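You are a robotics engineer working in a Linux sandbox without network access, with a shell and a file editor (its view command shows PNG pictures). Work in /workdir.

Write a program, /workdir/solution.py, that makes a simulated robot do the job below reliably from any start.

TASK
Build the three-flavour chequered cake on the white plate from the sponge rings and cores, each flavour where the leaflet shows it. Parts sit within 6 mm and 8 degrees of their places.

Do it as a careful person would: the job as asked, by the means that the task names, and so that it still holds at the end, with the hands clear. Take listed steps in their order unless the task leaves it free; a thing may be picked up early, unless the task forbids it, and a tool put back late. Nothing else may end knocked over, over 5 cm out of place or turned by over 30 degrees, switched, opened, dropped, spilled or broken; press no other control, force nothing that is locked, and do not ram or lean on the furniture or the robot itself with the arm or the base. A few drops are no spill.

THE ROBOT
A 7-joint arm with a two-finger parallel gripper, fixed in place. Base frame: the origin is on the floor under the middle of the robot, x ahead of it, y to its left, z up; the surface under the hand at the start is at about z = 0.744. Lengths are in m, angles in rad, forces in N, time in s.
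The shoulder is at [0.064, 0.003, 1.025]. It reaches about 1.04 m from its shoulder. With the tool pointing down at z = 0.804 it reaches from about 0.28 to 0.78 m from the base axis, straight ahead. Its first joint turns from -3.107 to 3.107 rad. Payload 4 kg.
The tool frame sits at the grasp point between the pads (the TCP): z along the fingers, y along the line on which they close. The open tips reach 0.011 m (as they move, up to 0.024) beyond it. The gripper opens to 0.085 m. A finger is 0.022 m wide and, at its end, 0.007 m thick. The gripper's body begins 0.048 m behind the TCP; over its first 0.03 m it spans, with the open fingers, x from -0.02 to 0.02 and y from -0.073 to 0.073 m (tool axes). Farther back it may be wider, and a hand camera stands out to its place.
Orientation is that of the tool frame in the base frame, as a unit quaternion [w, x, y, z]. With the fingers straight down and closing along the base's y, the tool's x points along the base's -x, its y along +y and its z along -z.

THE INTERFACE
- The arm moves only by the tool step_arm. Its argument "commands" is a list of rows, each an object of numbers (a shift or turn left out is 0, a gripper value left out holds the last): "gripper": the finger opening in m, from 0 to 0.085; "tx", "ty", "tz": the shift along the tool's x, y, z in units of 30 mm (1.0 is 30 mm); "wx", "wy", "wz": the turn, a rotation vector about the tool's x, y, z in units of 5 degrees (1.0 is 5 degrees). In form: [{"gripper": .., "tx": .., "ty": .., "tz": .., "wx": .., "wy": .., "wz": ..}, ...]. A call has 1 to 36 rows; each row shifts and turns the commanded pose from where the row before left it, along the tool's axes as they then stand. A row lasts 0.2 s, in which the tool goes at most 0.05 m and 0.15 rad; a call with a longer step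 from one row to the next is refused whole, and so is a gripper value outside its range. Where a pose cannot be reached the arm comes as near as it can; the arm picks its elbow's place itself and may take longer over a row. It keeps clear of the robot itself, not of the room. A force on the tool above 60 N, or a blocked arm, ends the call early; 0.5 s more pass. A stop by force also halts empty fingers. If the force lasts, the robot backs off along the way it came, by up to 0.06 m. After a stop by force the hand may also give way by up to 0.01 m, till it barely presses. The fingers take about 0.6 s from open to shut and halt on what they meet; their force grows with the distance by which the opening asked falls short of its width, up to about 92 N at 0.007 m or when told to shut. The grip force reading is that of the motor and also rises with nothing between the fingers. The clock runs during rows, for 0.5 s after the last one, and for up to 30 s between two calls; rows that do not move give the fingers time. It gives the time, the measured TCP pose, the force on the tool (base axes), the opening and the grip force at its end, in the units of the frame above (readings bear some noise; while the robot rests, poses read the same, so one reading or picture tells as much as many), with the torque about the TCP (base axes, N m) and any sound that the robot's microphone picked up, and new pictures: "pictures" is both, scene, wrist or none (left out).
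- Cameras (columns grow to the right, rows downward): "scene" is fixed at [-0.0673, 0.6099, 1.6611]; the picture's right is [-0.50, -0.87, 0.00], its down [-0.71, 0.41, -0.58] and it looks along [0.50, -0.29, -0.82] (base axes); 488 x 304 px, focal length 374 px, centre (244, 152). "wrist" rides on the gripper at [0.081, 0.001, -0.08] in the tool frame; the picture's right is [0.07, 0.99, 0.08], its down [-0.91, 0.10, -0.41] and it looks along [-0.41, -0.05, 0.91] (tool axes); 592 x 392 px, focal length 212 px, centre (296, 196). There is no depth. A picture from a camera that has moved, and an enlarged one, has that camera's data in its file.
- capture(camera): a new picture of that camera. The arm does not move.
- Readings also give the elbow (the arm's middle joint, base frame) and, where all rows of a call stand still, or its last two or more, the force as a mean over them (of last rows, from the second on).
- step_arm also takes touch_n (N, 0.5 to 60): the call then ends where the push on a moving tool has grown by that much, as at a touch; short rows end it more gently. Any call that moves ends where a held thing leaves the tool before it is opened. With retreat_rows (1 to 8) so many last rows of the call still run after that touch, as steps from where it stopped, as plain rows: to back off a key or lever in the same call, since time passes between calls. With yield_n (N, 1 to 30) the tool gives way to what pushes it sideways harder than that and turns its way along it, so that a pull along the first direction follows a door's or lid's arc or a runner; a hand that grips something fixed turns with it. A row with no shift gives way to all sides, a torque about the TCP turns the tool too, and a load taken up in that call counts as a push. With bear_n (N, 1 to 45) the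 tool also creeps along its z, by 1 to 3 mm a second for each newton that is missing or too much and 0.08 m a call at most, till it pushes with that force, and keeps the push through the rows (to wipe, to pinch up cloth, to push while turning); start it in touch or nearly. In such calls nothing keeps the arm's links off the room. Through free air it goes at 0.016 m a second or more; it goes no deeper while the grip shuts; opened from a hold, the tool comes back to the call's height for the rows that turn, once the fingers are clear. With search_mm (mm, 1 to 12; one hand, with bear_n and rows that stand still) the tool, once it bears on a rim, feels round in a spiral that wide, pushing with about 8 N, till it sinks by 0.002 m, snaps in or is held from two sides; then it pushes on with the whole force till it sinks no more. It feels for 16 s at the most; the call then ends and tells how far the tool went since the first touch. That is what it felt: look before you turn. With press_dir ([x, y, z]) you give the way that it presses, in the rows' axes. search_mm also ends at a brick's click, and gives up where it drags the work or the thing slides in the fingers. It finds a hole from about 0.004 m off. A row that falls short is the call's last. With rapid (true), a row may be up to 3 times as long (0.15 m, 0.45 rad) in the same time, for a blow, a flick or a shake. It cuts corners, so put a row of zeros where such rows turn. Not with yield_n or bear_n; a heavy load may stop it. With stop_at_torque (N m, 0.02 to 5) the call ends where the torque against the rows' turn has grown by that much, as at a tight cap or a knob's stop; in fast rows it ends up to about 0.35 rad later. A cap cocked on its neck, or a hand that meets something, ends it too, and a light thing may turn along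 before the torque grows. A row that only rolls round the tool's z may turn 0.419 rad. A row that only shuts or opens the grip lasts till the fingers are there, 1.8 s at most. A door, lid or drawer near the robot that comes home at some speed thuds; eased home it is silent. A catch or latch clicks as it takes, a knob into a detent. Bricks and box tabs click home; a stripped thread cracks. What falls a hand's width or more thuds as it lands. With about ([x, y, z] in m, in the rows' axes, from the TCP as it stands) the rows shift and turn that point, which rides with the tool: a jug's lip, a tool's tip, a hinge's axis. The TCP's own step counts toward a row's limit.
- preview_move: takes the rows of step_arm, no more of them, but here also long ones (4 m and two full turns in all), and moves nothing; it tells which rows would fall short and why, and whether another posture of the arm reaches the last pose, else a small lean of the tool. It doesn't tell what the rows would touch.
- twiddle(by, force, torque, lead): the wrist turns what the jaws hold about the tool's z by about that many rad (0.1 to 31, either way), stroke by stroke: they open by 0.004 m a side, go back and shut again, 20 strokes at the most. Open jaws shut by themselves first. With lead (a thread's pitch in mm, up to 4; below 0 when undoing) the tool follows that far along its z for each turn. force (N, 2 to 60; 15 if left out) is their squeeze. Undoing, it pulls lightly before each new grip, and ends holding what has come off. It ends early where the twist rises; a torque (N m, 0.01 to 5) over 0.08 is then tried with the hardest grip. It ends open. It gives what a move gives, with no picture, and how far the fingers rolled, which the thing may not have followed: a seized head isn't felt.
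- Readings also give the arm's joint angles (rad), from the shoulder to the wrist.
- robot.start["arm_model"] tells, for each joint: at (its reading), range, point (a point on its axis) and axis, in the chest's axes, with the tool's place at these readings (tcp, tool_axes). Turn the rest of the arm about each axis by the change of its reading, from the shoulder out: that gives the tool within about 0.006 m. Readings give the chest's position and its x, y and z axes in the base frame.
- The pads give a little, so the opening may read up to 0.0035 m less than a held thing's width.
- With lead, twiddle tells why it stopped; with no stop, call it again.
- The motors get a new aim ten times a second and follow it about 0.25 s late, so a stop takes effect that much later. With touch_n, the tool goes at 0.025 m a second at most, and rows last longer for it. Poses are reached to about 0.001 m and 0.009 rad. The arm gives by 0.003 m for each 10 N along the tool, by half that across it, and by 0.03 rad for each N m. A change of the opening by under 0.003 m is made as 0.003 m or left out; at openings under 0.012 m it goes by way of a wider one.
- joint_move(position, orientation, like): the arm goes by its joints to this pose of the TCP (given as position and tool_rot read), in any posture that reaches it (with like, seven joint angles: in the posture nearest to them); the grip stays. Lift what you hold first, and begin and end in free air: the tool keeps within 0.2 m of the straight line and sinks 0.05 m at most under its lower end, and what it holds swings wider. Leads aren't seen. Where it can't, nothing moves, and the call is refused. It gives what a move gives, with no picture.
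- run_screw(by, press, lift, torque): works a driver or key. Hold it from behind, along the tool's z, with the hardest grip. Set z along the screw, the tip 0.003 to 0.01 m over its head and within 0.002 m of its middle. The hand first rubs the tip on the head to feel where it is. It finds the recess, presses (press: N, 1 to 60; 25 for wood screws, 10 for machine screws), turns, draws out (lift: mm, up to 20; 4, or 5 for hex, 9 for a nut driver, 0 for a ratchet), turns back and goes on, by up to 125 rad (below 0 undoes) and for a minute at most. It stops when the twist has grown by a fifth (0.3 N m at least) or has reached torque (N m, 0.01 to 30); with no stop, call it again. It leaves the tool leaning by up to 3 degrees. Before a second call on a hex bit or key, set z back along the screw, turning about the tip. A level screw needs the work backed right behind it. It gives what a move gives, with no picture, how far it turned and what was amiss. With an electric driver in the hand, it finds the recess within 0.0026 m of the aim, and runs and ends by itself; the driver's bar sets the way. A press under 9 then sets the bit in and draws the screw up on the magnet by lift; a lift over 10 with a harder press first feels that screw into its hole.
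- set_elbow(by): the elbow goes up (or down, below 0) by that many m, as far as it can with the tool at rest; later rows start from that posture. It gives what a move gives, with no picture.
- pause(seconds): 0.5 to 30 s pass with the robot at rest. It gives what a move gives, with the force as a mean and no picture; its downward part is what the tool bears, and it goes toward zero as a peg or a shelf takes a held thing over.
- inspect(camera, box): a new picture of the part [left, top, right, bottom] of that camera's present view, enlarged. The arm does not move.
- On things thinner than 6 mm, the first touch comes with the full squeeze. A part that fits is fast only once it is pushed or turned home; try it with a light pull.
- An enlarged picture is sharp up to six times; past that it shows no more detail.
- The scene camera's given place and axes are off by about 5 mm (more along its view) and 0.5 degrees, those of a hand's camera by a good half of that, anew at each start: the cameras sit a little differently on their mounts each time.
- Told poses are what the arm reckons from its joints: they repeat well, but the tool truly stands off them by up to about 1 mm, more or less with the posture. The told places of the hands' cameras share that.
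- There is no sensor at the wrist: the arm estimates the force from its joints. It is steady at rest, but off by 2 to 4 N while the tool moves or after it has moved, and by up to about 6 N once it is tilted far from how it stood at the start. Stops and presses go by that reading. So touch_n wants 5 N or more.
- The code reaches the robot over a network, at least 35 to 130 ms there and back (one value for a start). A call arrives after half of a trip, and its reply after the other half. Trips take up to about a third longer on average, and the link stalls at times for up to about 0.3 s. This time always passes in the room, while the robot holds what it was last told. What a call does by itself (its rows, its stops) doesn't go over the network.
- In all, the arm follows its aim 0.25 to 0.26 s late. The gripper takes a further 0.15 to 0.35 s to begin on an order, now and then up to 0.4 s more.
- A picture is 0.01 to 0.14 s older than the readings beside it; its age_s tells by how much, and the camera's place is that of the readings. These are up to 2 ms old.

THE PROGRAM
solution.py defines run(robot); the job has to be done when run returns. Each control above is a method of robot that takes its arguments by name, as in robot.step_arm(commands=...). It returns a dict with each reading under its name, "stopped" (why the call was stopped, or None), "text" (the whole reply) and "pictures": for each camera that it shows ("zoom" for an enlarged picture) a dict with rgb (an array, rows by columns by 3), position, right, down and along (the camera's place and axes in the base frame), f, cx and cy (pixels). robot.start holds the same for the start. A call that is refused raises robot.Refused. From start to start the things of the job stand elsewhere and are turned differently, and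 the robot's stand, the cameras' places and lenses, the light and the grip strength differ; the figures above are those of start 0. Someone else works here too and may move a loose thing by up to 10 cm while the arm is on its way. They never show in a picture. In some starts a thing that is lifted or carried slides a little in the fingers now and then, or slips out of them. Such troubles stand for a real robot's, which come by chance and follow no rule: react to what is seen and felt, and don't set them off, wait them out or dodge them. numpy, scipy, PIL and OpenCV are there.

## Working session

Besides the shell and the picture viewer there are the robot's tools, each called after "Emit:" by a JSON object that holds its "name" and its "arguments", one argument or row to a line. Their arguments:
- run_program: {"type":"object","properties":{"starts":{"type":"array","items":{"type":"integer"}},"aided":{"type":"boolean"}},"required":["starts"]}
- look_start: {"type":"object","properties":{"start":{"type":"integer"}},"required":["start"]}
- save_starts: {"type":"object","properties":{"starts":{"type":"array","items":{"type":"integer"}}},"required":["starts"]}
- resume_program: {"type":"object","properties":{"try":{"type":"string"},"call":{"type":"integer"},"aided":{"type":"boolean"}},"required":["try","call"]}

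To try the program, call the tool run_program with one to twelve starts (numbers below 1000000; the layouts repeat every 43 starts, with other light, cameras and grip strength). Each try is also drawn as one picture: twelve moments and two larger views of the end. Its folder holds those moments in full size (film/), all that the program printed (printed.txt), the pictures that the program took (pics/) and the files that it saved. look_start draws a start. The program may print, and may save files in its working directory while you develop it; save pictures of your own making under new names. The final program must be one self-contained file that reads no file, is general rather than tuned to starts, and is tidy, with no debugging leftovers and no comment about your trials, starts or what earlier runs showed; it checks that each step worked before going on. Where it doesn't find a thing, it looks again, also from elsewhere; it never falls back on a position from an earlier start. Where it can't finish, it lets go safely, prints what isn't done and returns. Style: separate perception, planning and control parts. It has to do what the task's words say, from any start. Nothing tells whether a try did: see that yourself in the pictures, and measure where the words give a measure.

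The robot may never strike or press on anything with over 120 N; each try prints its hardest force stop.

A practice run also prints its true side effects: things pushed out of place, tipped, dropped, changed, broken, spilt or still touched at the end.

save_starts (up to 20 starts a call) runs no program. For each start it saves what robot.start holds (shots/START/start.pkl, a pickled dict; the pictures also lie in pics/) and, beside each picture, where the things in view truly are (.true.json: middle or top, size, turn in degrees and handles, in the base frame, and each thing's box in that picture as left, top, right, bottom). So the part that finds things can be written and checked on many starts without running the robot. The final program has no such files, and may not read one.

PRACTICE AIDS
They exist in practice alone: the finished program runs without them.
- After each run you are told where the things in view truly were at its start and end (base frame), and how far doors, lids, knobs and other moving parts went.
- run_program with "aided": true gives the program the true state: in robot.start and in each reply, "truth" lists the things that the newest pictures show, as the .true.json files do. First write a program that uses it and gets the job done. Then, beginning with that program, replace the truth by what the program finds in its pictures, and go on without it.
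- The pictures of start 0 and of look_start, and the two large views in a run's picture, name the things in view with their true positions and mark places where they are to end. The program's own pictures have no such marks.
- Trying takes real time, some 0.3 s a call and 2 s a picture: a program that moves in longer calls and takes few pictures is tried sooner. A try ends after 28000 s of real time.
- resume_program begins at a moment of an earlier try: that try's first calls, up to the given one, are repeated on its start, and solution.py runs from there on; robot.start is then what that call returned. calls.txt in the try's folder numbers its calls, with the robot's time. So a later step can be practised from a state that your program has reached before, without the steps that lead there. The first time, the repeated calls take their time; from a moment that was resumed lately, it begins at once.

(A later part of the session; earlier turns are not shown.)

```bash
cd /workdir && ls -la . src runs | head -100 && cat src/a_head.py src/b_view.py
```

```text
.:
total 147456
drwxr-xr-x  8 agent agent      4096 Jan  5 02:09 .
drwxr-xr-x 22 root  root       4096 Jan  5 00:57 ..
-rw-r--r--  1 agent agent     14035 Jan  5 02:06 col.pkl
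-rw-r--r--  1 agent agent      1790 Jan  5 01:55 dev.py
-rw-r--r--  1 agent agent       238 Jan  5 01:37 ds.py
-rw-r--r--  1 agent agent       850 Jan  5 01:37 l1.py
-rw-r--r--  1 agent agent   5978858 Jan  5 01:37 leafrect.pkl
-rw-r--r--  1 agent agent 144881040 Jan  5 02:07 leafviews.pkl
-rw-r--r--  1 agent agent      2543 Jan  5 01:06 lib_base.py
-rw-r--r--  1 agent agent      1044 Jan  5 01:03 m1.py
-rw-r--r--  1 agent agent       635 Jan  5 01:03 m2.py
-rw-r--r--  1 agent agent       871 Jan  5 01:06 m3.py
-rw-r--r--  1 agent agent       501 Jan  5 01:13 m4.py
-rw-r--r--  1 agent agent       776 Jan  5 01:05 mont.py
-rw-r--r--  1 agent agent      1068 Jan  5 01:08 ov.py
drwxr-xr-x  2 agent agent      4096 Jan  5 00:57 pics
drwxr-xr-x 44 agent agent      4096 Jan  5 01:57 runs
drwxr-xr-x 32 agent agent      4096 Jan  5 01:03 shots
-rw-r--r--  1 agent agent      5364 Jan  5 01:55 solution.py
drwxr-xr-x  2 agent agent      4096 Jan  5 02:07 src
drwxr-xr-x  3 agent agent      4096 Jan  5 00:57 start0
-rw-r--r--  1 agent agent       947 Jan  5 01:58 t1.py
-rw-r--r--  1 agent agent      1706 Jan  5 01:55 t2.py
-rw-r--r--  1 agent agent      1532 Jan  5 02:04 t3.py
-rw-r--r--  1 agent agent      2442 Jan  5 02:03 t4.py
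-rw-r--r--  1 agent agent      1658 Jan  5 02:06 t5.py
-rw-r--r--  1 agent agent       924 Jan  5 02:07 t6.py
-rw-r--r--  1 agent agent      2065 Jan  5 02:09 t7.py
drwxr-xr-x  2 agent agent      4096 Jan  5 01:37 v

runs:
total 176
drwxr-xr-x 44 agent agent 4096 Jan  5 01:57 .
drwxr-xr-x  8 agent agent 4096 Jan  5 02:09 ..
drwxr-xr-x  4 agent agent 4096 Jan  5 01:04 003_start0
drwxr-xr-x  4 agent agent 4096 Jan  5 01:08 004_start0
drwxr-xr-x  4 agent agent 4096 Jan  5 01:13 005_start0
drwxr-xr-x  4 agent agent 4096 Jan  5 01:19 006_start0
drwxr-xr-x  4 agent agent 4096 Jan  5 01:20 006_start10
drwxr-xr-x  4 agent agent 4096 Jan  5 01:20 006_start9
drwxr-xr-x  4 agent agent 4096 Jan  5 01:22 007_start0
drwxr-xr-x  4 agent agent 4096 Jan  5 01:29 008_start0
drwxr-xr-x  4 agent agent 4096 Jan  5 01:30 008_start9
drwxr-xr-x  4 agent agent 4096 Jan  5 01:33 009_start0
drwxr-xr-x  4 agent agent 4096 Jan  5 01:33 009_start19
drwxr-xr-x  4 agent agent 4096 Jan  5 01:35 010_start0
drwxr-xr-x  4 agent agent 4096 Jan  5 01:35 010_start1
drwxr-xr-x  4 agent agent 4096 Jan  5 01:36 010_start11
drwxr-xr-x  4 agent agent 4096 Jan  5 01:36 010_start12
drwxr-xr-x  4 agent agent 4096 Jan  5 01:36 010_start14
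drwxr-xr-x  4 agent agent 4096 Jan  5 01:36 010_start16
drwxr-xr-x  4 agent agent 4096 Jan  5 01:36 010_start17
drwxr-xr-x  4 agent agent 4096 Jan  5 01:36 010_start22
drwxr-xr-x  4 agent agent 4096 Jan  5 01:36 010_start27
drwxr-xr-x  4 agent agent 4096 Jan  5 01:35 010_start3
drwxr-xr-x  4 agent agent 4096 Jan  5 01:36 010_start5
drwxr-xr-x  4 agent agent 4096 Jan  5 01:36 010_start7
drwxr-xr-x  4 agent agent 4096 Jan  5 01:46 011_start0
drwxr-xr-x  4 agent agent 4096 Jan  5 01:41 011_start19
drwxr-xr-x  4 agent agent 4096 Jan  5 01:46 011_start27
drwxr-xr-x  4 agent agent 4096 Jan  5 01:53 012_start0
drwxr-xr-x  4 agent agent 4096 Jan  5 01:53 012_start1
drwxr-xr-x  4 agent agent 4096 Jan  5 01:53 012_start17
drwxr-xr-x  4 agent agent 4096 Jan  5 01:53 012_start9
drwxr-xr-x  4 agent agent 4096 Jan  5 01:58 013_start13
drwxr-xr-x  4 agent agent 4096 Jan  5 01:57 013_start15
drwxr-xr-x  4 agent agent 4096 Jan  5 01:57 013_start2
drwxr-xr-x  4 agent agent 4096 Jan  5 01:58 013_start23
drwxr-xr-x  4 agent agent 4096 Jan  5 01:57 013_start4
drwxr-xr-x  4 agent agent 4096 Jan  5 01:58 013_start46
drwxr-xr-x  4 agent agent 4096 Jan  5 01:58 013_start50
drwxr-xr-x  4 agent agent 4096 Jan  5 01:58 013_start54
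drwxr-xr-x  4 agent agent 4096 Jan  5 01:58 013_start57
drwxr-xr-x  4 agent agent 4096 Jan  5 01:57 013_start6
drwxr-xr-x  4 agent agent 4096 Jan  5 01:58 013_start70
drwxr-xr-x  4 agent agent 4096 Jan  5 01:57 013_start8

src:
total 68
drwxr-xr-x 2 agent agent  4096 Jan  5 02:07 .
drwxr-xr-x 8 agent agent  4096 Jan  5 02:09 ..
-rw-r--r-- 1 agent agent  4142 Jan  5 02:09 a_head.py
-rw-r--r-- 1 agent agent  6553 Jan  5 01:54 aided_build.py
-rw-r--r-- 1 agent agent 13650 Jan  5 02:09 b_view.py
-rw-r--r-- 1 agent agent 12891 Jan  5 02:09 c_find.py
-rw-r--r-- 1 agent agent  5955 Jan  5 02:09 d_leaf.py
-rw-r--r-- 1 agent agent  4001 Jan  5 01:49 x_base.py
"""Builds the three-flavour chequered cake on the white plate, as the leaflet shows it.

The file has five parts: geometry, perception (pictures to poses and flavours), planning
(poses to grasps), control (grasps to rows for the arm) and the job that ties them together.
Lengths are in metres and angles in radians, in the robot's base frame.
"""
from copy import copy
from dataclasses import dataclass, field, replace
from itertools import product
from typing import NamedTuple

import cv2
import numpy as np
from scipy.optimize import linear_sum_assignment
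from scipy.spatial.transform import Rotation

# ======================================================================================
# Geometry
# ======================================================================================

UP = np.array([0.0, 0.0, 1.0])
KINDS = ("large ring", "small ring", "core")
FLAVOURS = ("cocoa", "lemon", "cherry")

# Outer radius, inner radius and height at scale 1. Of the plate only the rim is modelled.
SHAPES = {
    "large ring": (0.069, 0.0461, 0.025),
    "small ring": (0.0452, 0.0231, 0.025),
    "core": (0.02215, 0.0, 0.025),
    "plate": (0.0863, 0.0, 0.003),
}
CHAMFER = 0.0013
RIM_OVER_BOARD = 0.013
RIM_OVER_PLATE_FLOOR = 0.004
BOARD_THICKNESS = 0.0175


def unit(vectors):
    return vectors / np.maximum(np.linalg.norm(vectors, axis=-1, keepdims=True), 1e-12)


def turn(rotation_vector):
    return Rotation.from_rotvec(rotation_vector).as_matrix()


def turn_vector(matrix):
    return Rotation.from_matrix(matrix).as_rotvec()


def angle(a, b):
    return float(np.arccos(np.clip(a @ b, -1, 1)))


def swing(a, b):
    """The rotation vector that takes direction a to direction b by the shortest way."""
    return unit(np.cross(a, b)) * angle(a, b)


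def level_direction(heading):
    return np.array([np.cos(heading), np.sin(heading), 0.0])


def level_distance(a, b):
    return float(np.linalg.norm((a - b)[:2]))


def tip_length(opening):
    """How far the fingertips reach beyond the TCP; they swing on an arc as the jaws move."""
    return np.sqrt(0.0572 ** 2 - (opening / 2 - 0.005) ** 2) - 0.0327


class Pose(NamedTuple):
    """A pose of the tool; the columns of `axes` are its x, y and z."""
    position: np.ndarray
    axes: np.ndarray

    def shifted(self, shift):
        return Pose(self.position + shift, self.axes)

    def to_base(self, points):
        return self.position + points @ self.axes.T

    def inverse(self):
        return Pose(-self.position @ self.axes, self.axes.T)


@dataclass(eq=False)
class Body:
    """A ring, a core or the plate's rim, and what a picture told about it."""
    kind: str
    centre: np.ndarray
    scale: float = 1.0
    axis: np.ndarray = field(default_factory=UP.copy)
    support: float = 0.0
    colour: np.ndarray = None
    flavour: str = None

    @property
    def radius(self):
        return SHAPES[self.kind][0] * self.scale

    @property
    def hole(self):
        return SHAPES[self.kind][1] * self.scale

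    @property
    def height(self):
        return SHAPES[self.kind][2] * self.scale

    @property
    def tilt(self):
        return float(np.arccos(min(1.0, abs(self.axis[2]))))

    @property
    def half_rise(self):
        """The height of the centre over the lowest point."""
        return self.height / 2 * np.cos(self.tilt) + self.radius * np.sin(self.tilt)

    def shifted(self, shift):
        return replace(self, centre=self.centre + shift)

    def carried(self, pose):
        return replace(self, centre=pose.to_base(self.centre), axis=pose.axes @ self.axis)

    def distance(self, points):
        """The distance of points from the surface, below zero inside."""
        offset = points - self.centre
        along = offset @ self.axis
        across = np.sqrt(np.maximum((offset ** 2).sum(-1) - along ** 2, 0))
        radial = across - self.radius
        if self.hole:
            radial = np.maximum(radial, self.hole - across)
        axial = np.abs(along) - self.height / 2
        outside = np.hypot(np.maximum(radial, 0), np.maximum(axial, 0))
        return outside + np.minimum(np.maximum(radial, axial), 0)


# ======================================================================================
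# Perception
# ======================================================================================

class View:
    """A picture of the wrist camera, with a mask of what the hand hides in it."""

    def __init__(self, picture, tool, opening, mount_error):
        self.rgb = picture["rgb"].astype(np.float32)
        self.eye = np.array(picture["position"], float)
        self.axes = np.array([picture["right"], picture["down"], picture["along"]], float)
        self.focal = picture["f"]
        self.middle = np.array([picture["cx"], picture["cy"]]) - 0.5
        self.tool = tool
        self.correct(mount_error)
        self.clear = np.zeros(self.rgb.shape[:2], np.uint8)
        self.clear[2:-2, 2:-2] = 1
        self._hide_hand(opening)

    def correct(self, error):
        """Shifts and turns the camera by six numbers, given in its own axes."""
        self.eye = self.eye + error[:3] @ self.axes
        self.axes = turn(-error[3:]) @ self.axes

    def project(self, points):
        local = (points - self.eye) @ self.axes.T
        return self.middle + self.focal * local[..., :2] / np.maximum(local[..., 2:], 1e-3)

    def on_level(self, pixels, z):
        """Where the rays through these pixels meet the level z."""
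        slopes = (pixels - self.middle) / self.focal
        rays = slopes @ self.axes[:2] + self.axes[2]
        return self.eye + rays * (z - self.eye[2]) / np.minimum(rays[..., 2:], -1e-3)

    def sample(self, pixels):
        """The colours at a two-dimensional array of pixel positions."""
        return cv2.remap(self.rgb, pixels.astype(np.float32), None, cv2.INTER_LINEAR,
                         borderMode=cv2.BORDER_REPLICATE)

    def shows(self, pixels):
        limit = np.array(self.clear.shape[::-1]) - 1
        index = np.clip(np.rint(pixels), 0, limit).astype(int)
        return self.clear[index[..., 1], index[..., 0]] > 0

    def without(self, bodies):
        """This view with some bodies masked out, to measure what lies behind them."""
        view = copy(self)
        view.clear = self.clear.copy()
        for body in bodies:
            frame = facing_frame(body, self.eye)
            covered = self._hull(np.vstack([circle(body, frame, body.radius + 0.002, side)
                                            for side in (1, -1)]))
            if body.hole:
                top, bottom = (self._hull(circle(body, frame, body.hole - 0.002, side))
                               for side in (1, -1))
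                covered &= ~(top & bottom)
            view.clear[covered] = 0
        return view

    def _hide_hand(self, opening):
        pad, tip = opening / 2, tip_length(opening)
        # Cuts through a finger: half width along x, inner and outer y, and z.
        fingertip = [(0.013, pad - 0.003, pad + 0.009, tip + 0.002),
                     (0.013, pad - 0.002, pad + 0.016, tip - 0.012),
                     (0.013, pad - 0.002, pad + 0.016, tip - 0.04)]
        linkage = [(0.021, pad + 0.001, pad + 0.033, tip - 0.038),
                   (0.022, 0.005, 0.078, -0.07), (0.022, 0.005, 0.078, -0.085)]
        palm = [(0.038, 0.0, 0.04, -0.068), (0.038, 0.0, 0.04, -0.085)]
        for cuts, side in product((fingertip, linkage, palm), (1, -1)):
            corners = np.array([(sign * x, side * y, z) for x, *ys, z in cuts
                                for y in ys for sign in (1, -1)])
            self.clear[self._hull(self.tool.to_base(corners))] = 0

    def _hull(self, points):
        pixels = np.clip(np.rint(self.project(points)), -5000, 5000).astype(np.int32)
        return cv2.fillConvexPoly(np.zeros_like(self.clear), cv2.convexHull(pixels), 1) > 0


# ---- Fitting a body's outline to the edges in a picture -------------------------------

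ROUND = np.linspace(0, 2 * np.pi, 60, endpoint=False)
COS, SIN = np.cos(ROUND), np.sin(ROUND)
CLEAR_EDGE = 0.03  # relative change of colour per pixel


def facing_frame(body, eye):
    """Rows x, y, z of the body's frame in which the eye lies at y = 0 and x, z > 0."""
    sight = eye - body.centre
    z = body.axis if sight @ body.axis > 0 else -body.axis
    y = unit(np.cross(z, sight + [1e-7, 2e-7, 0]))
    return np.array([np.cross(y, z), y, z])


def circle(body, frame, radius, side):
    """Points round the face that is turned to the eye (side 1) or away from it (-1)."""
    local = np.c_[radius * COS, radius * SIN, np.full_like(COS, side * body.height / 2)]
    return body.centre + local @ frame


def outline(body, eye):
    """Points on the edges that the eye sees, their directions, and how sharp they are."""
    frame = facing_frame(body, eye)
    out, _, over = frame @ (eye - body.centre)
    half, chamfer = body.height / 2, CHAMFER * body.scale
    tangents = np.c_[-SIN, COS, 0 * COS]
    pieces = []
    for radius, outward in [(body.radius, 1), (body.hole, -1)][:2 if body.hole else 1]:
        facing = outward * (out * COS - radius)
        wall_seen = facing > 0
        flat_sight = np.abs(facing) > over - half
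        for side in (1, -1):
            # The slope of the line of sight decides which border of the chamfer shows.
            crease = wall_seen & (side > 0)
            inset = chamfer * (flat_sight & ~crease)
            r, z = radius - outward * inset, side * (half - chamfer + inset)
            seen = wall_seen | (side > 0)
            if body.kind == "plate":
                seen &= ~crease
            if side < 0 and outward < 0:
                share = body.height / (over + half)
                seen &= np.hypot(r * COS + share * (out - r * COS), (1 - share) * r * SIN) < radius
            sharpness = np.where(crease, 0.4, 1.0)
            pieces.append(np.c_[r * COS, r * SIN, z, tangents, sharpness][seen])
    if out > 1.5 * body.radius and body.kind != "plate":
        x = body.radius ** 2 / out
        y = np.sqrt(body.radius ** 2 - x ** 2)
        pieces.append([(x, side * y, z * half, 0, 0, 1, 1)
                       for side in (1, -1) for z in (-0.6, -0.2, 0.2, 0.6)])
    table = np.vstack(pieces)
    return body.centre + table[:, :3] @ frame, table[:, 3:6] @ frame, table[:, 6]


class Edges(NamedTuple):
    """The edges that were found beside a body's outline."""
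    points: np.ndarray    # on the body
    slopes: np.ndarray    # pixels across the outline for each metre that a point shifts
    offsets: np.ndarray   # pixels from the outline to the edge
    weights: np.ndarray
    extent: float         # how much of the outline shows
    support: float        # the share of that which lies on a clear edge


def in_sight(points, eye, others):
    """Which points no other body hides from the eye."""
    rays = points[:, None] + np.geomspace(0.003, 0.1, 14)[:, None] * unit(eye - points)[:, None]
    free = np.ones(len(points), bool)
    for other in others:
        free &= other.distance(rays).min(1) > -0.0005
    return free


def find_edges(view, body, reach, others=()):
    """Looks for the strongest edge within `reach` pixels of each point of the outline."""
    points, tangents, sharpness = outline(body, view.eye)
    pixels = view.project(points)
    shown = view.shows(pixels)
    if others:
        shown &= in_sight(points, view.eye, others)
    if shown.sum() < 8:
        return Edges(points[:0], points[:0], sharpness[:0], sharpness[:0], 0.0, 0.0)
    points, tangents, sharpness, pixels = (a[shown] for a in (points, tangents, sharpness, pixels))
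    along = unit(view.project(points + 1e-4 * tangents) - pixels)
    across = along[:, ::-1] * [1, -1]

    steps = np.arange(-reach - 1.5, reach + 1.6, 0.5)
    lines = pixels[:, None] + steps[:, None] * across[:, None]
    colours = sum(view.sample(lines + k * along[:, None]) for k in (-1.5, 0, 1.5)) / 3
    change = (colours[:, 4:] + colours[:, 3:-1] - colours[:, 1:-3] - colours[:, :-4]) / 3
    mean = cv2.blur(colours, (9, 1))[:, 2:-2] + 12
    # Shadows and grain change the brightness only, so that counts less than a change of hue.
    brightness = np.linalg.norm(mean, axis=2)
    shading = (change * mean).sum(2) / brightness
    strength = np.sqrt(np.maximum((change ** 2).sum(2) - 0.88 * shading ** 2, 0))
    strength /= brightness.mean(1, keepdims=True)

    before, here, after = strength[:, :-2], strength[:, 1:-1], strength[:, 2:]
    steps = steps[3:-3]
    peaks = here * ((here >= before) & (here > after) & view.shows(lines[:, 3:-3]))
    best = np.argmax(np.sqrt(peaks) * np.exp(-0.5 * (steps / reach) ** 2), axis=1)
    at = np.arange(len(best)), best
    bend = np.maximum(2 * here[at] - before[at] - after[at], 1e-6)
    offsets = steps[best] + np.clip(0.25 * (after[at] - before[at]) / bend, -0.25, 0.25)
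    weights = sharpness * np.minimum(peaks[at] / CLEAR_EDGE, 1) ** 2

    depth = (points - view.eye) @ view.axes[2]
    radial = (across * (pixels - view.middle)).sum(1)
    slopes = np.c_[view.focal * across, -radial] @ view.axes / depth[:, None]
    leeway = np.maximum(1.0, 0.0008 * view.focal / depth)
    support = (weights * np.exp(-(offsets / leeway) ** 2)).sum() / sharpness.sum()
    return Edges(points, slopes, offsets, weights, sharpness.sum(), support)


def joint_support(found):
    """The support of several outlines together; a short stretch alone proves little."""
    extent = sum(edges.extent for edges in found)
    return float(sum(edges.extent * edges.support for edges in found) / max(extent, 20))


def body_slopes(body, edges):
    """How the outline's pixels follow a shift and a turn of the body."""
    return np.c_[edges.slopes, np.cross(edges.points - body.centre, edges.slopes)]


def robust_step(slopes, found, reach, drift, slack):
    """A least-squares step that discounts outliers and holds `drift` within about `slack`."""
    slopes = np.vstack(slopes)
    offsets = np.concatenate([edges.offsets for edges in found])
    weights = np.concatenate([edges.weights for edges in found])
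    step, stiffness = np.zeros(len(slack)), 1 / np.square(slack)
    for spread in (1.5 * reach, 0.75 * reach, 0.5 * reach):
        trust = weights / (1 + ((offsets - slopes @ step) / spread) ** 2) ** 2
        step = np.linalg.solve(slopes.T @ (slopes * trust[:, None]) + np.diag(stiffness),
                               slopes.T @ (trust * offsets) - stiffness * drift)
    return step


def fit(views, guess, others=(), rise=0.01, tilt=0.3, reaches=(8, 6, 4, 3, 2)):
    """Moves a body onto its edges; `rise` and `tilt` tell how unsure its height and tilt are."""
    body, slack = guess, [0.02, 0.02, rise, tilt, tilt, tilt]
    for reach in reaches:
        found = [find_edges(view, body, reach, others) for view in views]
        drift = np.r_[body.centre - guess.centre, swing(guess.axis, body.axis)]
        step = robust_step([body_slopes(body, edges) for edges in found], found, reach, drift,
                           slack)
        body = replace(body, centre=body.centre + step[:3], axis=turn(step[3:]) @ body.axis)
    return replace(body, support=joint_support([find_edges(view, body, 3, others)
                                                for view in views]))


def fit_stack(view, bodies, shift):
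    """Slides a stack of bodies, as one, onto its edges. Gives its shift and the support."""
    for reach in (8, 5, 3, 3):
        moved = [body.shifted(shift) for body in bodies]
        found = [find_edges(view, body, reach, [other for other in moved if other is not body])
                 for body in moved]
        shift = shift + robust_step([edges.slopes for edges in found], found, reach, np.zeros(3),
                                    [0.01, 0.01, 1e-6])
    return shift, joint_support(found)


def calibrate(views, bodies):
    """Fits the bodies, their common scale and the camera's mount to all views at once.

    The bodies and views are changed in place; the change of the mount is returned.
    """
    slack = np.concatenate([[0.05], [0.003] * 3, [0.006] * 3]
                           + [[0.02] * 3 + [0.3] * 3] * len(bodies)
                           + [[0.0003] * 3 + [0.0007] * 3] * len(views))
    total = np.zeros(len(slack))
    blocks = [slice(start, start + 6) for start in range(1, len(slack), 6)]
    mount, of_body, of_view = blocks[0], blocks[1:1 + len(bodies)], blocks[1 + len(bodies):]
    for index, reach in enumerate((7, 6, 5, 4, 3, 3, 3, 2, 2)):
        tables, found = [], []
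        for (body, body_block), (view, view_block) in product(zip(bodies, of_body),
                                                              zip(views, of_view)):
            edges = find_edges(view, body, reach)
            if index > 3 and edges.support < 0.4:
                continue  # the body stood elsewhere when this picture was taken
            slopes = np.zeros((len(edges.points), len(slack)))
            slopes[:, 0] = (edges.slopes * (edges.points - body.centre)).sum(1)
            slopes[:, body_block] = body_slopes(body, edges)
            slopes[:, mount] = slopes[:, view_block] = -np.c_[
                edges.slopes @ view.axes.T,
                np.cross(edges.points - view.eye, edges.slopes) @ view.axes.T]
            tables.append(slopes)
            found.append(edges)
        if not found:
            break
        step = robust_step(tables, found, reach, total, slack)
        total += step
        for body, block in zip(bodies, of_body):
            body.scale *= 1 + step[0]
            body.centre = body.centre + step[block][:3]
            body.axis = turn(step[block][3:]) @ body.axis
        for view, block in zip(views, of_view):
            view.correct(step[mount] + step[block])
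    return total[mount]
```

```bash
cd /workdir && cat src/c_find.py src/d_leaf.py
```

```text
# ---- Finding the plate and the parts --------------------------------------------------

WORK_AREA = np.array([[0.2, -0.8], [1.0, 0.85]])
MAP_CELL = 0.0016
WELL_SUPPORTED = 0.5


class RoundnessMap:
    """The edges of a view, laid onto a level plane, in which circles can be looked for."""

    def __init__(self, view, z):
        xs, ys = (np.arange(low, high, MAP_CELL) for low, high in WORK_AREA.T)
        self.points = np.dstack(np.broadcast_arrays(xs[:, None], ys, z))
        pixels = view.project(self.points)
        colours = cv2.GaussianBlur(view.sample(pixels), (0, 0), 1.0) + 12
        brightness = np.linalg.norm(colours, axis=2, keepdims=True)
        hue = colours / brightness
        dx, dy = ((change - 0.65 * hue * (change * hue).sum(2, keepdims=True)) / brightness
                  for change in np.gradient(colours, axis=(0, 1)))
        tensor = np.dstack([(dx * dx - dy * dy).sum(2), (2 * dx * dy).sum(2),
                            (dx * dx + dy * dy).sum(2)])
        tensor = cv2.GaussianBlur(tensor, (0, 0), 1.0) * view.shows(pixels)[..., None]
        self.directions = tensor[..., :2] / (tensor[..., 2:] + (0.6 * CLEAR_EDGE) ** 2)

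    def centres(self, radii, count):
        """The likeliest middles of concentric circles with these radii."""
        size = int(max(radii) / MAP_CELL) + 4
        x, y = np.mgrid[-size:size + 1, -size:size + 1] * MAP_CELL
        band = sum(np.exp(-0.5 * ((np.hypot(x, y) - r) / MAP_CELL) ** 2) for r in radii if r)
        kernel = band / band.sum() * np.exp(2j * np.arctan2(y, x))
        score = (cv2.filter2D(self.directions[..., 0], -1, kernel.real)
                 + cv2.filter2D(self.directions[..., 1], -1, kernel.imag))
        peaks = (score == cv2.dilate(score, np.ones((9, 9)))) & (score > 0.12)
        return self.points[peaks][np.argsort(-score[peaks])[:count]]


def share_shown(view, body):
    return view.shows(view.project(outline(body, view.eye)[0])).mean()


def face_pixels(view, body, shares=(0.3, 0.5, 0.7)):
    """Visible pixels round the near face, at shares of the way from its inner to its outer edge."""
    frame = facing_frame(body, view.eye)
    radii = body.hole + np.array(shares) * (body.radius - body.hole)
    pixels = view.project(np.vstack([circle(body, frame, radius, 1) for radius in radii]))
    return pixels[view.shows(pixels)]


def colours_at(view, pixels):
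    return view.sample(pixels[None])[0] if len(pixels) else np.zeros((0, 3))


def stands_out(view, body):
    """Whether the body's face is smooth and of another colour than what lies around it."""
    face, around = face_pixels(view, body), face_pixels(view, body, (1.4, 1.7))
    if min(len(face), len(around)) < 30:
        return False
    inside, outside = (np.median(colours_at(view, pixels), axis=0) + 12
                       for pixels in (face, around))
    grain = np.hypot(*((colours_at(view, face + step) - colours_at(view, face - step)).sum(1)
                       for step in np.eye(2)))
    ratio = np.log(inside / outside)
    return np.median(grain) < 0.1 * inside.sum() and np.hypot(ratio.std(), ratio.mean() / 3) > 0.06


def measure(views, guess, **options):
    """Fits a body to those of the views that show it, and notes its colour."""
    views = [view for view in views if share_shown(view, guess) > 0.25]
    if not views:
        return replace(guess, support=0.0)
    body = fit(views, guess, **options)
    colours = np.vstack([colours_at(view, face_pixels(view, body)) for view in views])
    if not len(colours):
        return replace(guess, support=0.0)
    return replace(body, axis=body.axis * np.copysign(1, body.axis[2]),
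                   colour=np.median(colours, axis=0))


def best_supported(bodies):
    return max(bodies, key=lambda body: body.support, default=None)


def tipped_guesses(body):
    """The ways in which a part may lean on an edge or lie on its side."""
    tilts = {"large ring": (0.2,), "small ring": (0.35,), "core": (0.6, np.pi / 2)}[body.kind]
    return [replace(body, axis=turn(tilt * level_direction(heading)) @ UP)
            for tilt in tilts for heading in np.linspace(0, 2 * np.pi, 7, endpoint=False)]


def find_plate(view, rim_level):
    """The white plate in one view, with the scale that fits it, or None."""
    chart = RoundnessMap(view, rim_level)
    plates = [measure([view], Body("plate", centre, scale), tilt=0.01)
              for scale in np.arange(0.88, 1.13, 0.04)
              for centre in chart.centres([SHAPES["plate"][0] * scale], 3)]
    plate = best_supported(plate for plate in plates
                           if plate.support > WELL_SUPPORTED and is_white(view, plate))
    if plate is None:
        return None
    stretch = (rim_level - view.eye[2]) / (plate.centre[2] - view.eye[2])
    return replace(plate, centre=view.eye + stretch * (plate.centre - view.eye),
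                   scale=stretch * plate.scale)


def is_white(view, body):
    colours = colours_at(view, face_pixels(view, body, (0.3, 0.6, 0.9)))
    pale = (colours.min(1) > 0.45 * colours.max(1)) & (colours.max(1) > 100)
    return pale.sum() > 0.7 * max(len(pale), 20)


def clashes(body, other):
    """Whether a find is only another reading of a known body, or of that body's hole."""
    if body.radius > 0.8 * other.hole and np.linalg.norm(body.centre - other.centre) < 0.014:
        return True
    frame = facing_frame(body, body.centre + body.axis)
    inside = circle(body, frame, (body.radius + body.hole) / 2, 0)
    return other.distance(inside).min() < 0.004


def find_parts(views, top_level, scale, known, wanted):
    """Rings and cores besides the known bodies on which at least two of the views agree.

    `wanted` lists the kind of each part that is looked for.
    """
    found = []

    def unclaimed(body):
        return not any(clashes(body, other) for other in known + found)

    def claim(bodies, least):
        for body in sorted(bodies, key=lambda b: -b.support - 0.2 * bool(b.hole)):
            if (body.support > least and unclaimed(body)
                    and -0.04 < body.centre[2] - top_level < 0.025
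                    and sum(stands_out(view, body) for view in views) > 1):
                found.append(body)

    guesses = []
    for view in views:
        chart = RoundnessMap(view, top_level)
        for kind in sorted(set(wanted)):
            radius, hole, height = np.array(SHAPES[kind]) * scale
            bodies = [Body(kind, centre - UP * height / 2, scale)
                      for centre in chart.centres([radius, hole], 10 if hole else 30)]
            guesses += [(view, body) for body in bodies if stands_out(view, body)]
    flat = [measure([view], guess) for view, guess in guesses]
    flat = [measure(views, body, others=known) for body in flat if body.support > 0.4]
    claim(flat, 0.7)

    missing = [kind for kind in wanted
               if sum(body.kind == kind for body in found) < wanted.count(kind)]
    tipped = [best_supported(measure([view], lean) for lean in tipped_guesses(guess))
              for view, guess in guesses if guess.kind in missing and unclaimed(guess)]
    tipped = sorted(filter(unclaimed, tipped), key=lambda body: -body.support)[:8 * len(views)]
    tipped = [measure(views, lean, others=known) for body in tipped
              if body.support > WELL_SUPPORTED for lean in [body] + tipped_guesses(body)]
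    claim(flat + tipped, 0.55)
    return found


# Hue in degrees and the logarithm of the brightness, each with its spread.
FLAVOUR_LOOKS = {"cocoa": (34, 7, -0.85, 0.22), "lemon": (51, 7, -0.1, 0.16),
                 "cherry": (8, 9, -0.14, 0.18)}
WORST_MISFIT = 25.0


def flavour_misfit(colour, flavour):
    hue, _, value = cv2.cvtColor(np.float32([[colour]]) / 255, cv2.COLOR_RGB2HSV)[0, 0]
    usual_hue, hue_spread, usual_light, light_spread = FLAVOUR_LOOKS[flavour]
    return ((((hue - usual_hue + 180) % 360 - 180) / hue_spread) ** 2
            + ((np.log(value + 1e-3) - usual_light) / light_spread) ** 2)


def name_parts(bodies, names):
    """Matches bodies with names, each a kind and a flavour; some may stay without a match."""
    misfit = np.full((len(names), len(bodies)), WORST_MISFIT)
    for (i, (kind, flavour)), (j, body) in product(enumerate(names), enumerate(bodies)):
        if body.kind == kind:
            doubt = 50 * max(0.0, 0.8 - body.support)
            misfit[i, j] = min(WORST_MISFIT, flavour_misfit(body.colour, flavour) + doubt)
    return {names[i]: replace(bodies[j], flavour=names[i][1])
            for i, j in zip(*linear_sum_assignment(misfit)) if misfit[i, j] < WORST_MISFIT}


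def recognised(body):
    return (body.support > WELL_SUPPORTED
            and flavour_misfit(body.colour, body.flavour) < 2 * WORST_MISFIT)


def find_again(views, part, others=()):
    """A part at or close by its known pose, or None."""
    best = measure(views, part, others=others)
    if best.support < 0.7:
        shifts = 0.008 * np.vstack([np.eye(3), -np.eye(3)])
        guesses = tipped_guesses(part) + [part.shifted(shift) for shift in shifts]
        other = best_supported(measure(views, guess, others=others, reaches=(12, 8, 6, 4, 3, 2))
                               for guess in guesses)
        if other.support > best.support + 0.08:
            best = other
    return best if recognised(best) and stands_out(views[-1], best) else None


def find_stack(view, bodies):
    """How far the plate, with what is on it, has been moved; None where it is not seen."""
    top = [body for body in bodies if body.kind in ("plate", "large ring")][-1]
    chart = RoundnessMap(view, top.centre[2] + top.height / 2)
    shifts = [(centre - top.centre) * [1, 1, 0]
              for centre in chart.centres([top.radius, top.hole], 12)]
    fits = [fit_stack(view, bodies, shift) for shift in shifts if np.linalg.norm(shift) < 0.22]
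    fits = [(shift, support) for shift, support in fits if shows_stack(view, bodies, shift, support)]
    return max(fits, key=lambda found: found[1])[0] if fits else None


def shows_stack(view, bodies, shift, support):
    if len(bodies) == 1:
        return support > 0.6 and is_white(view, bodies[0].shifted(shift))
    return support > WELL_SUPPORTED


class Board(NamedTuple):
    """The work board: the middle of its top, the heading of its short side, and half its size."""
    middle: np.ndarray
    heading: float
    half: np.ndarray

    @property
    def axes(self):
        return np.array([level_direction(self.heading), level_direction(self.heading + np.pi / 2)])

    def inset(self, points):
        """How far inside the board's edges points lie, seen from above."""
        return (self.half - np.abs((points - self.middle) @ self.axes.T)).min(-1)

    def distance(self, points):
        """The distance of points from the board and from the counter under it."""
        over = points[..., 2] - self.middle[2]
        return np.minimum(np.maximum(over, -self.inset(points) - 0.002), over + BOARD_THICKNESS)


def find_board(views, plate, bodies):
    """Finds the board's four edges, where the colourful wood meets the grey counter."""
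    origin = plate.centre - UP * RIM_OVER_BOARD * plate.scale
    cell = 0.002
    depths, widths = np.arange(-0.4, 0.3, cell), np.arange(-0.56, 0.56, cell)
    grid = np.dstack(np.meshgrid(depths, widths, indexing="ij"))
    points = origin + grid @ np.eye(2, 3)
    total, count = np.zeros((2,) + points.shape[:2])
    for view in views:
        pixels = view.project(points)
        colours = cv2.GaussianBlur(view.sample(pixels), (0, 0), 1.0) + 5
        shown = view.without(bodies).shows(pixels)
        total += shown * (1 - colours.min(2) / colours.max(2))
        count += shown
    saturation = np.where(count > 0, total / np.maximum(count, 1), np.nan)

    def edge_pair(rises, places, shortest, longest):
        apart = places - places[:, None]
        score = np.where((apart > shortest) & (apart < longest), rises[:, None] - rises, -np.inf)
        first, last = np.unravel_index(np.argmax(score), score.shape)
        return score[first, last], first, last

    boards = []
    for heading in np.radians(np.arange(-28, 28.1, 0.5)):
        turned = (grid @ turn(-UP * heading)[:2, :2] - grid[0, 0]) / cell
        chart = cv2.remap(saturation, turned[..., ::-1].astype(np.float32), None, cv2.INTER_LINEAR)
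        rises = np.nansum(np.gradient(chart, axis=0)[:, np.abs(widths) < 0.36], axis=1)
        long_score, near, far = edge_pair(rises, depths, 0.25, 0.35)
        rises = np.nansum(np.gradient(chart, axis=1)[near:far], axis=0)
        short_score, right, left = edge_pair(rises, widths, 0.65, 0.86)
        low, high = grid[near, right], grid[far, left]
        middle = origin + turn(UP * heading) @ np.r_[(low + high) / 2, 0]
        boards.append((long_score + short_score, Board(middle, heading, (high - low) / 2)))
    return max(boards, key=lambda found: found[0])[1]


# ---- Reading the leaflet --------------------------------------------------------------

SHEET_WIDTH, SHEET_HEIGHT, SHEET_SLOPE = 0.42, 0.302, np.radians(61)
SHEET_CELL = 0.002
PANEL_WIDTH, PANEL_HEIGHT = 0.1005, 0.087
PANELS_CORNER = (0.009, 0.030)
# Steps 2 to 10 each draw the part to add in full colour over the faded cake so far:
# how far under the panel's top its middle lies, its half width and its half height.
STEP_DRAWINGS = [(0.045, 0.029, 0.022), (0.041, 0.021, 0.018), (0.045, 0.012, 0.012),
                 (0.044, 0.025, 0.020), (0.040, 0.018, 0.016), (0.047, 0.012, 0.012),
                 (0.042, 0.023, 0.018), (0.038, 0.016, 0.014), (0.047, 0.012, 0.012)]


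class Sheet(NamedTuple):
    """The leaflet's printed face: its top left corner, and the way that it leans back."""
    corner: np.ndarray
    heading: float
    match: float = 0.0

    @property
    def axes(self):
        """Rows: to the right, down the sheet, and into it."""
        right = level_direction(self.heading - np.pi / 2)
        down = -level_direction(self.heading) * np.cos(SHEET_SLOPE) - UP * np.sin(SHEET_SLOPE)
        return np.array([right, down, np.cross(right, down)])

    @property
    def middle(self):
        return self.points(np.array([SHEET_WIDTH, SHEET_HEIGHT]) / 2)

    def points(self, spots):
        return self.corner + spots @ self.axes[:2]

    def distance(self, points):
        """The distance of points from the sheet and from its stand behind it."""
        half = np.array([SHEET_WIDTH, SHEET_HEIGHT, 0.17]) / 2
        beyond = np.abs((points - self.corner) @ self.axes.T - half) - half
        return np.linalg.norm(np.maximum(beyond, 0), axis=-1) + np.minimum(beyond.max(-1), 0)


def panel_spot(panel, right, down):
    """The spot on the sheet that lies so far from the middle of a panel's upper edge."""
    row, column = divmod(panel, 4)
    return np.add(PANELS_CORNER, ((column + 0.5) * PANEL_WIDTH + right, row * PANEL_HEIGHT + down))


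def sheet_template():
    """Where the sheet bears ink, whatever the flavours are."""
    ink = np.zeros((round(SHEET_HEIGHT / SHEET_CELL), round(SHEET_WIDTH / SHEET_CELL)), np.float32)

    def blot(spot, half_width, half_height, depth):
        size = (2 * half_width / SHEET_CELL, 2 * half_height / SHEET_CELL)
        cv2.ellipse(ink, (tuple(spot / SHEET_CELL), size, 0), depth, -1)

    for step, (down, half_width, half_height) in enumerate(STEP_DRAWINGS):
        panel, kind = step + 1, KINDS[step % 3]
        cake = (0.062, 0.039, 0.028) if kind == "core" else (0.056, 0.026, 0.023)
        blot(panel_spot(panel, 0, cake[0]), *cake[1:], 0.45 if step else 0.0)
        blot(panel_spot(panel, 0, down), half_width, half_height, 0.85)
        if kind == "large ring":
            blot(panel_spot(panel, 0, down), 0.63 * half_width, 0.42 * half_height, 0.2)
        blot(panel_spot(panel, 0.0395, 0.009), 0.008, 0.007, 0.7)
        blot(panel_spot(panel, -0.045, 0.009), 0.004, 0.008, 0.6)
    blot(panel_spot(10, 0, 0.043), 0.035, 0.036, 0.85)
    blot(panel_spot(11, 0, 0.050), 0.028, 0.028, 0.85)
    ink[4:11, 7:107] = 0.4  # the title
    return cv2.GaussianBlur(ink, (0, 0), 1.0)


def match_sheet(view, template, middle, heading, margin):
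    """The best place for the sheet in the plane through `middle`, up to `margin` to a side."""
    plane = Sheet(middle, heading)
    half_width, half_height = SHEET_WIDTH / 2 + margin, SHEET_HEIGHT / 2 + 0.02
    spots = np.dstack(np.meshgrid(np.arange(-half_width, half_width, SHEET_CELL),
                                  np.arange(-half_height, half_height, SHEET_CELL)))
    blue = cv2.GaussianBlur(view.sample(view.project(plane.points(spots)))[..., 2], (0, 0), 1.0)
    paper = cv2.blur(cv2.morphologyEx(blue, cv2.MORPH_CLOSE, np.ones((41, 41))), (9, 9))
    scores = cv2.matchTemplate(1 - (blue + 5) / (paper + 5), template, cv2.TM_CCOEFF_NORMED)
    _, match, _, (column, row) = cv2.minMaxLoc(scores)
    return Sheet(plane.points(spots[row, column]), heading, match)


def find_sheet(view, plate, counter_level):
    """The leaflet, which stands on the counter somewhere behind the plate, or None."""
    template = sheet_template()
    middle = np.r_[plate.centre[:2] + [0.26, 0],
                   counter_level + SHEET_HEIGHT / 2 * np.sin(SHEET_SLOPE)]
    heading = 0.0
    for count, depth_step, heading_step, margin in ((6, 0.03, 0.09, 0.32), (2, 0.01, 0.035, 0.03),
                                                    (2, 0.004, 0.015, 0.02)):
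        steps = range(-count, count + 1)
        sheet = max((match_sheet(view, template, middle + [i * depth_step, 0, 0],
                                 heading + j * heading_step, margin)
                     for i, j in product(steps, steps)), key=lambda found: found.match)
        middle, heading = sheet.middle, sheet.heading
    return sheet if sheet.match > 0.65 else None


def read_recipe(view, sheet):
    """The kind and flavour of each of the nine steps, or None where the colours are unclear."""
    colours = []
    for step, (down, half_width, half_height) in enumerate(STEP_DRAWINGS):
        spots = panel_spot(step + 1, 0, down) + 0.78 * np.c_[half_width * COS, half_height * SIN]
        pixels = view.project(sheet.points(spots))
        if view.shows(pixels).mean() < 0.7:
            return None
        colours.append(np.median(colours_at(view, pixels[view.shows(pixels)]), axis=0) + 1)
    red, green, _ = np.transpose(colours)
    yellowness = green / red
    by_red = np.argsort(red)
    by_hue = sorted(by_red[3:], key=lambda step: yellowness[step])
    if (red[by_red[3]] < 1.15 * red[by_red[2]]
            or yellowness[by_hue[3]] < 1.1 * yellowness[by_hue[2]]):
        return None
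    recipe = [(KINDS[step % 3],
               "cocoa" if step in by_red[:3] else "cherry" if step in by_hue[:3] else "lemon")
              for step in range(len(STEP_DRAWINGS))]
    return recipe if len(set(recipe)) == len(recipe) else None
```

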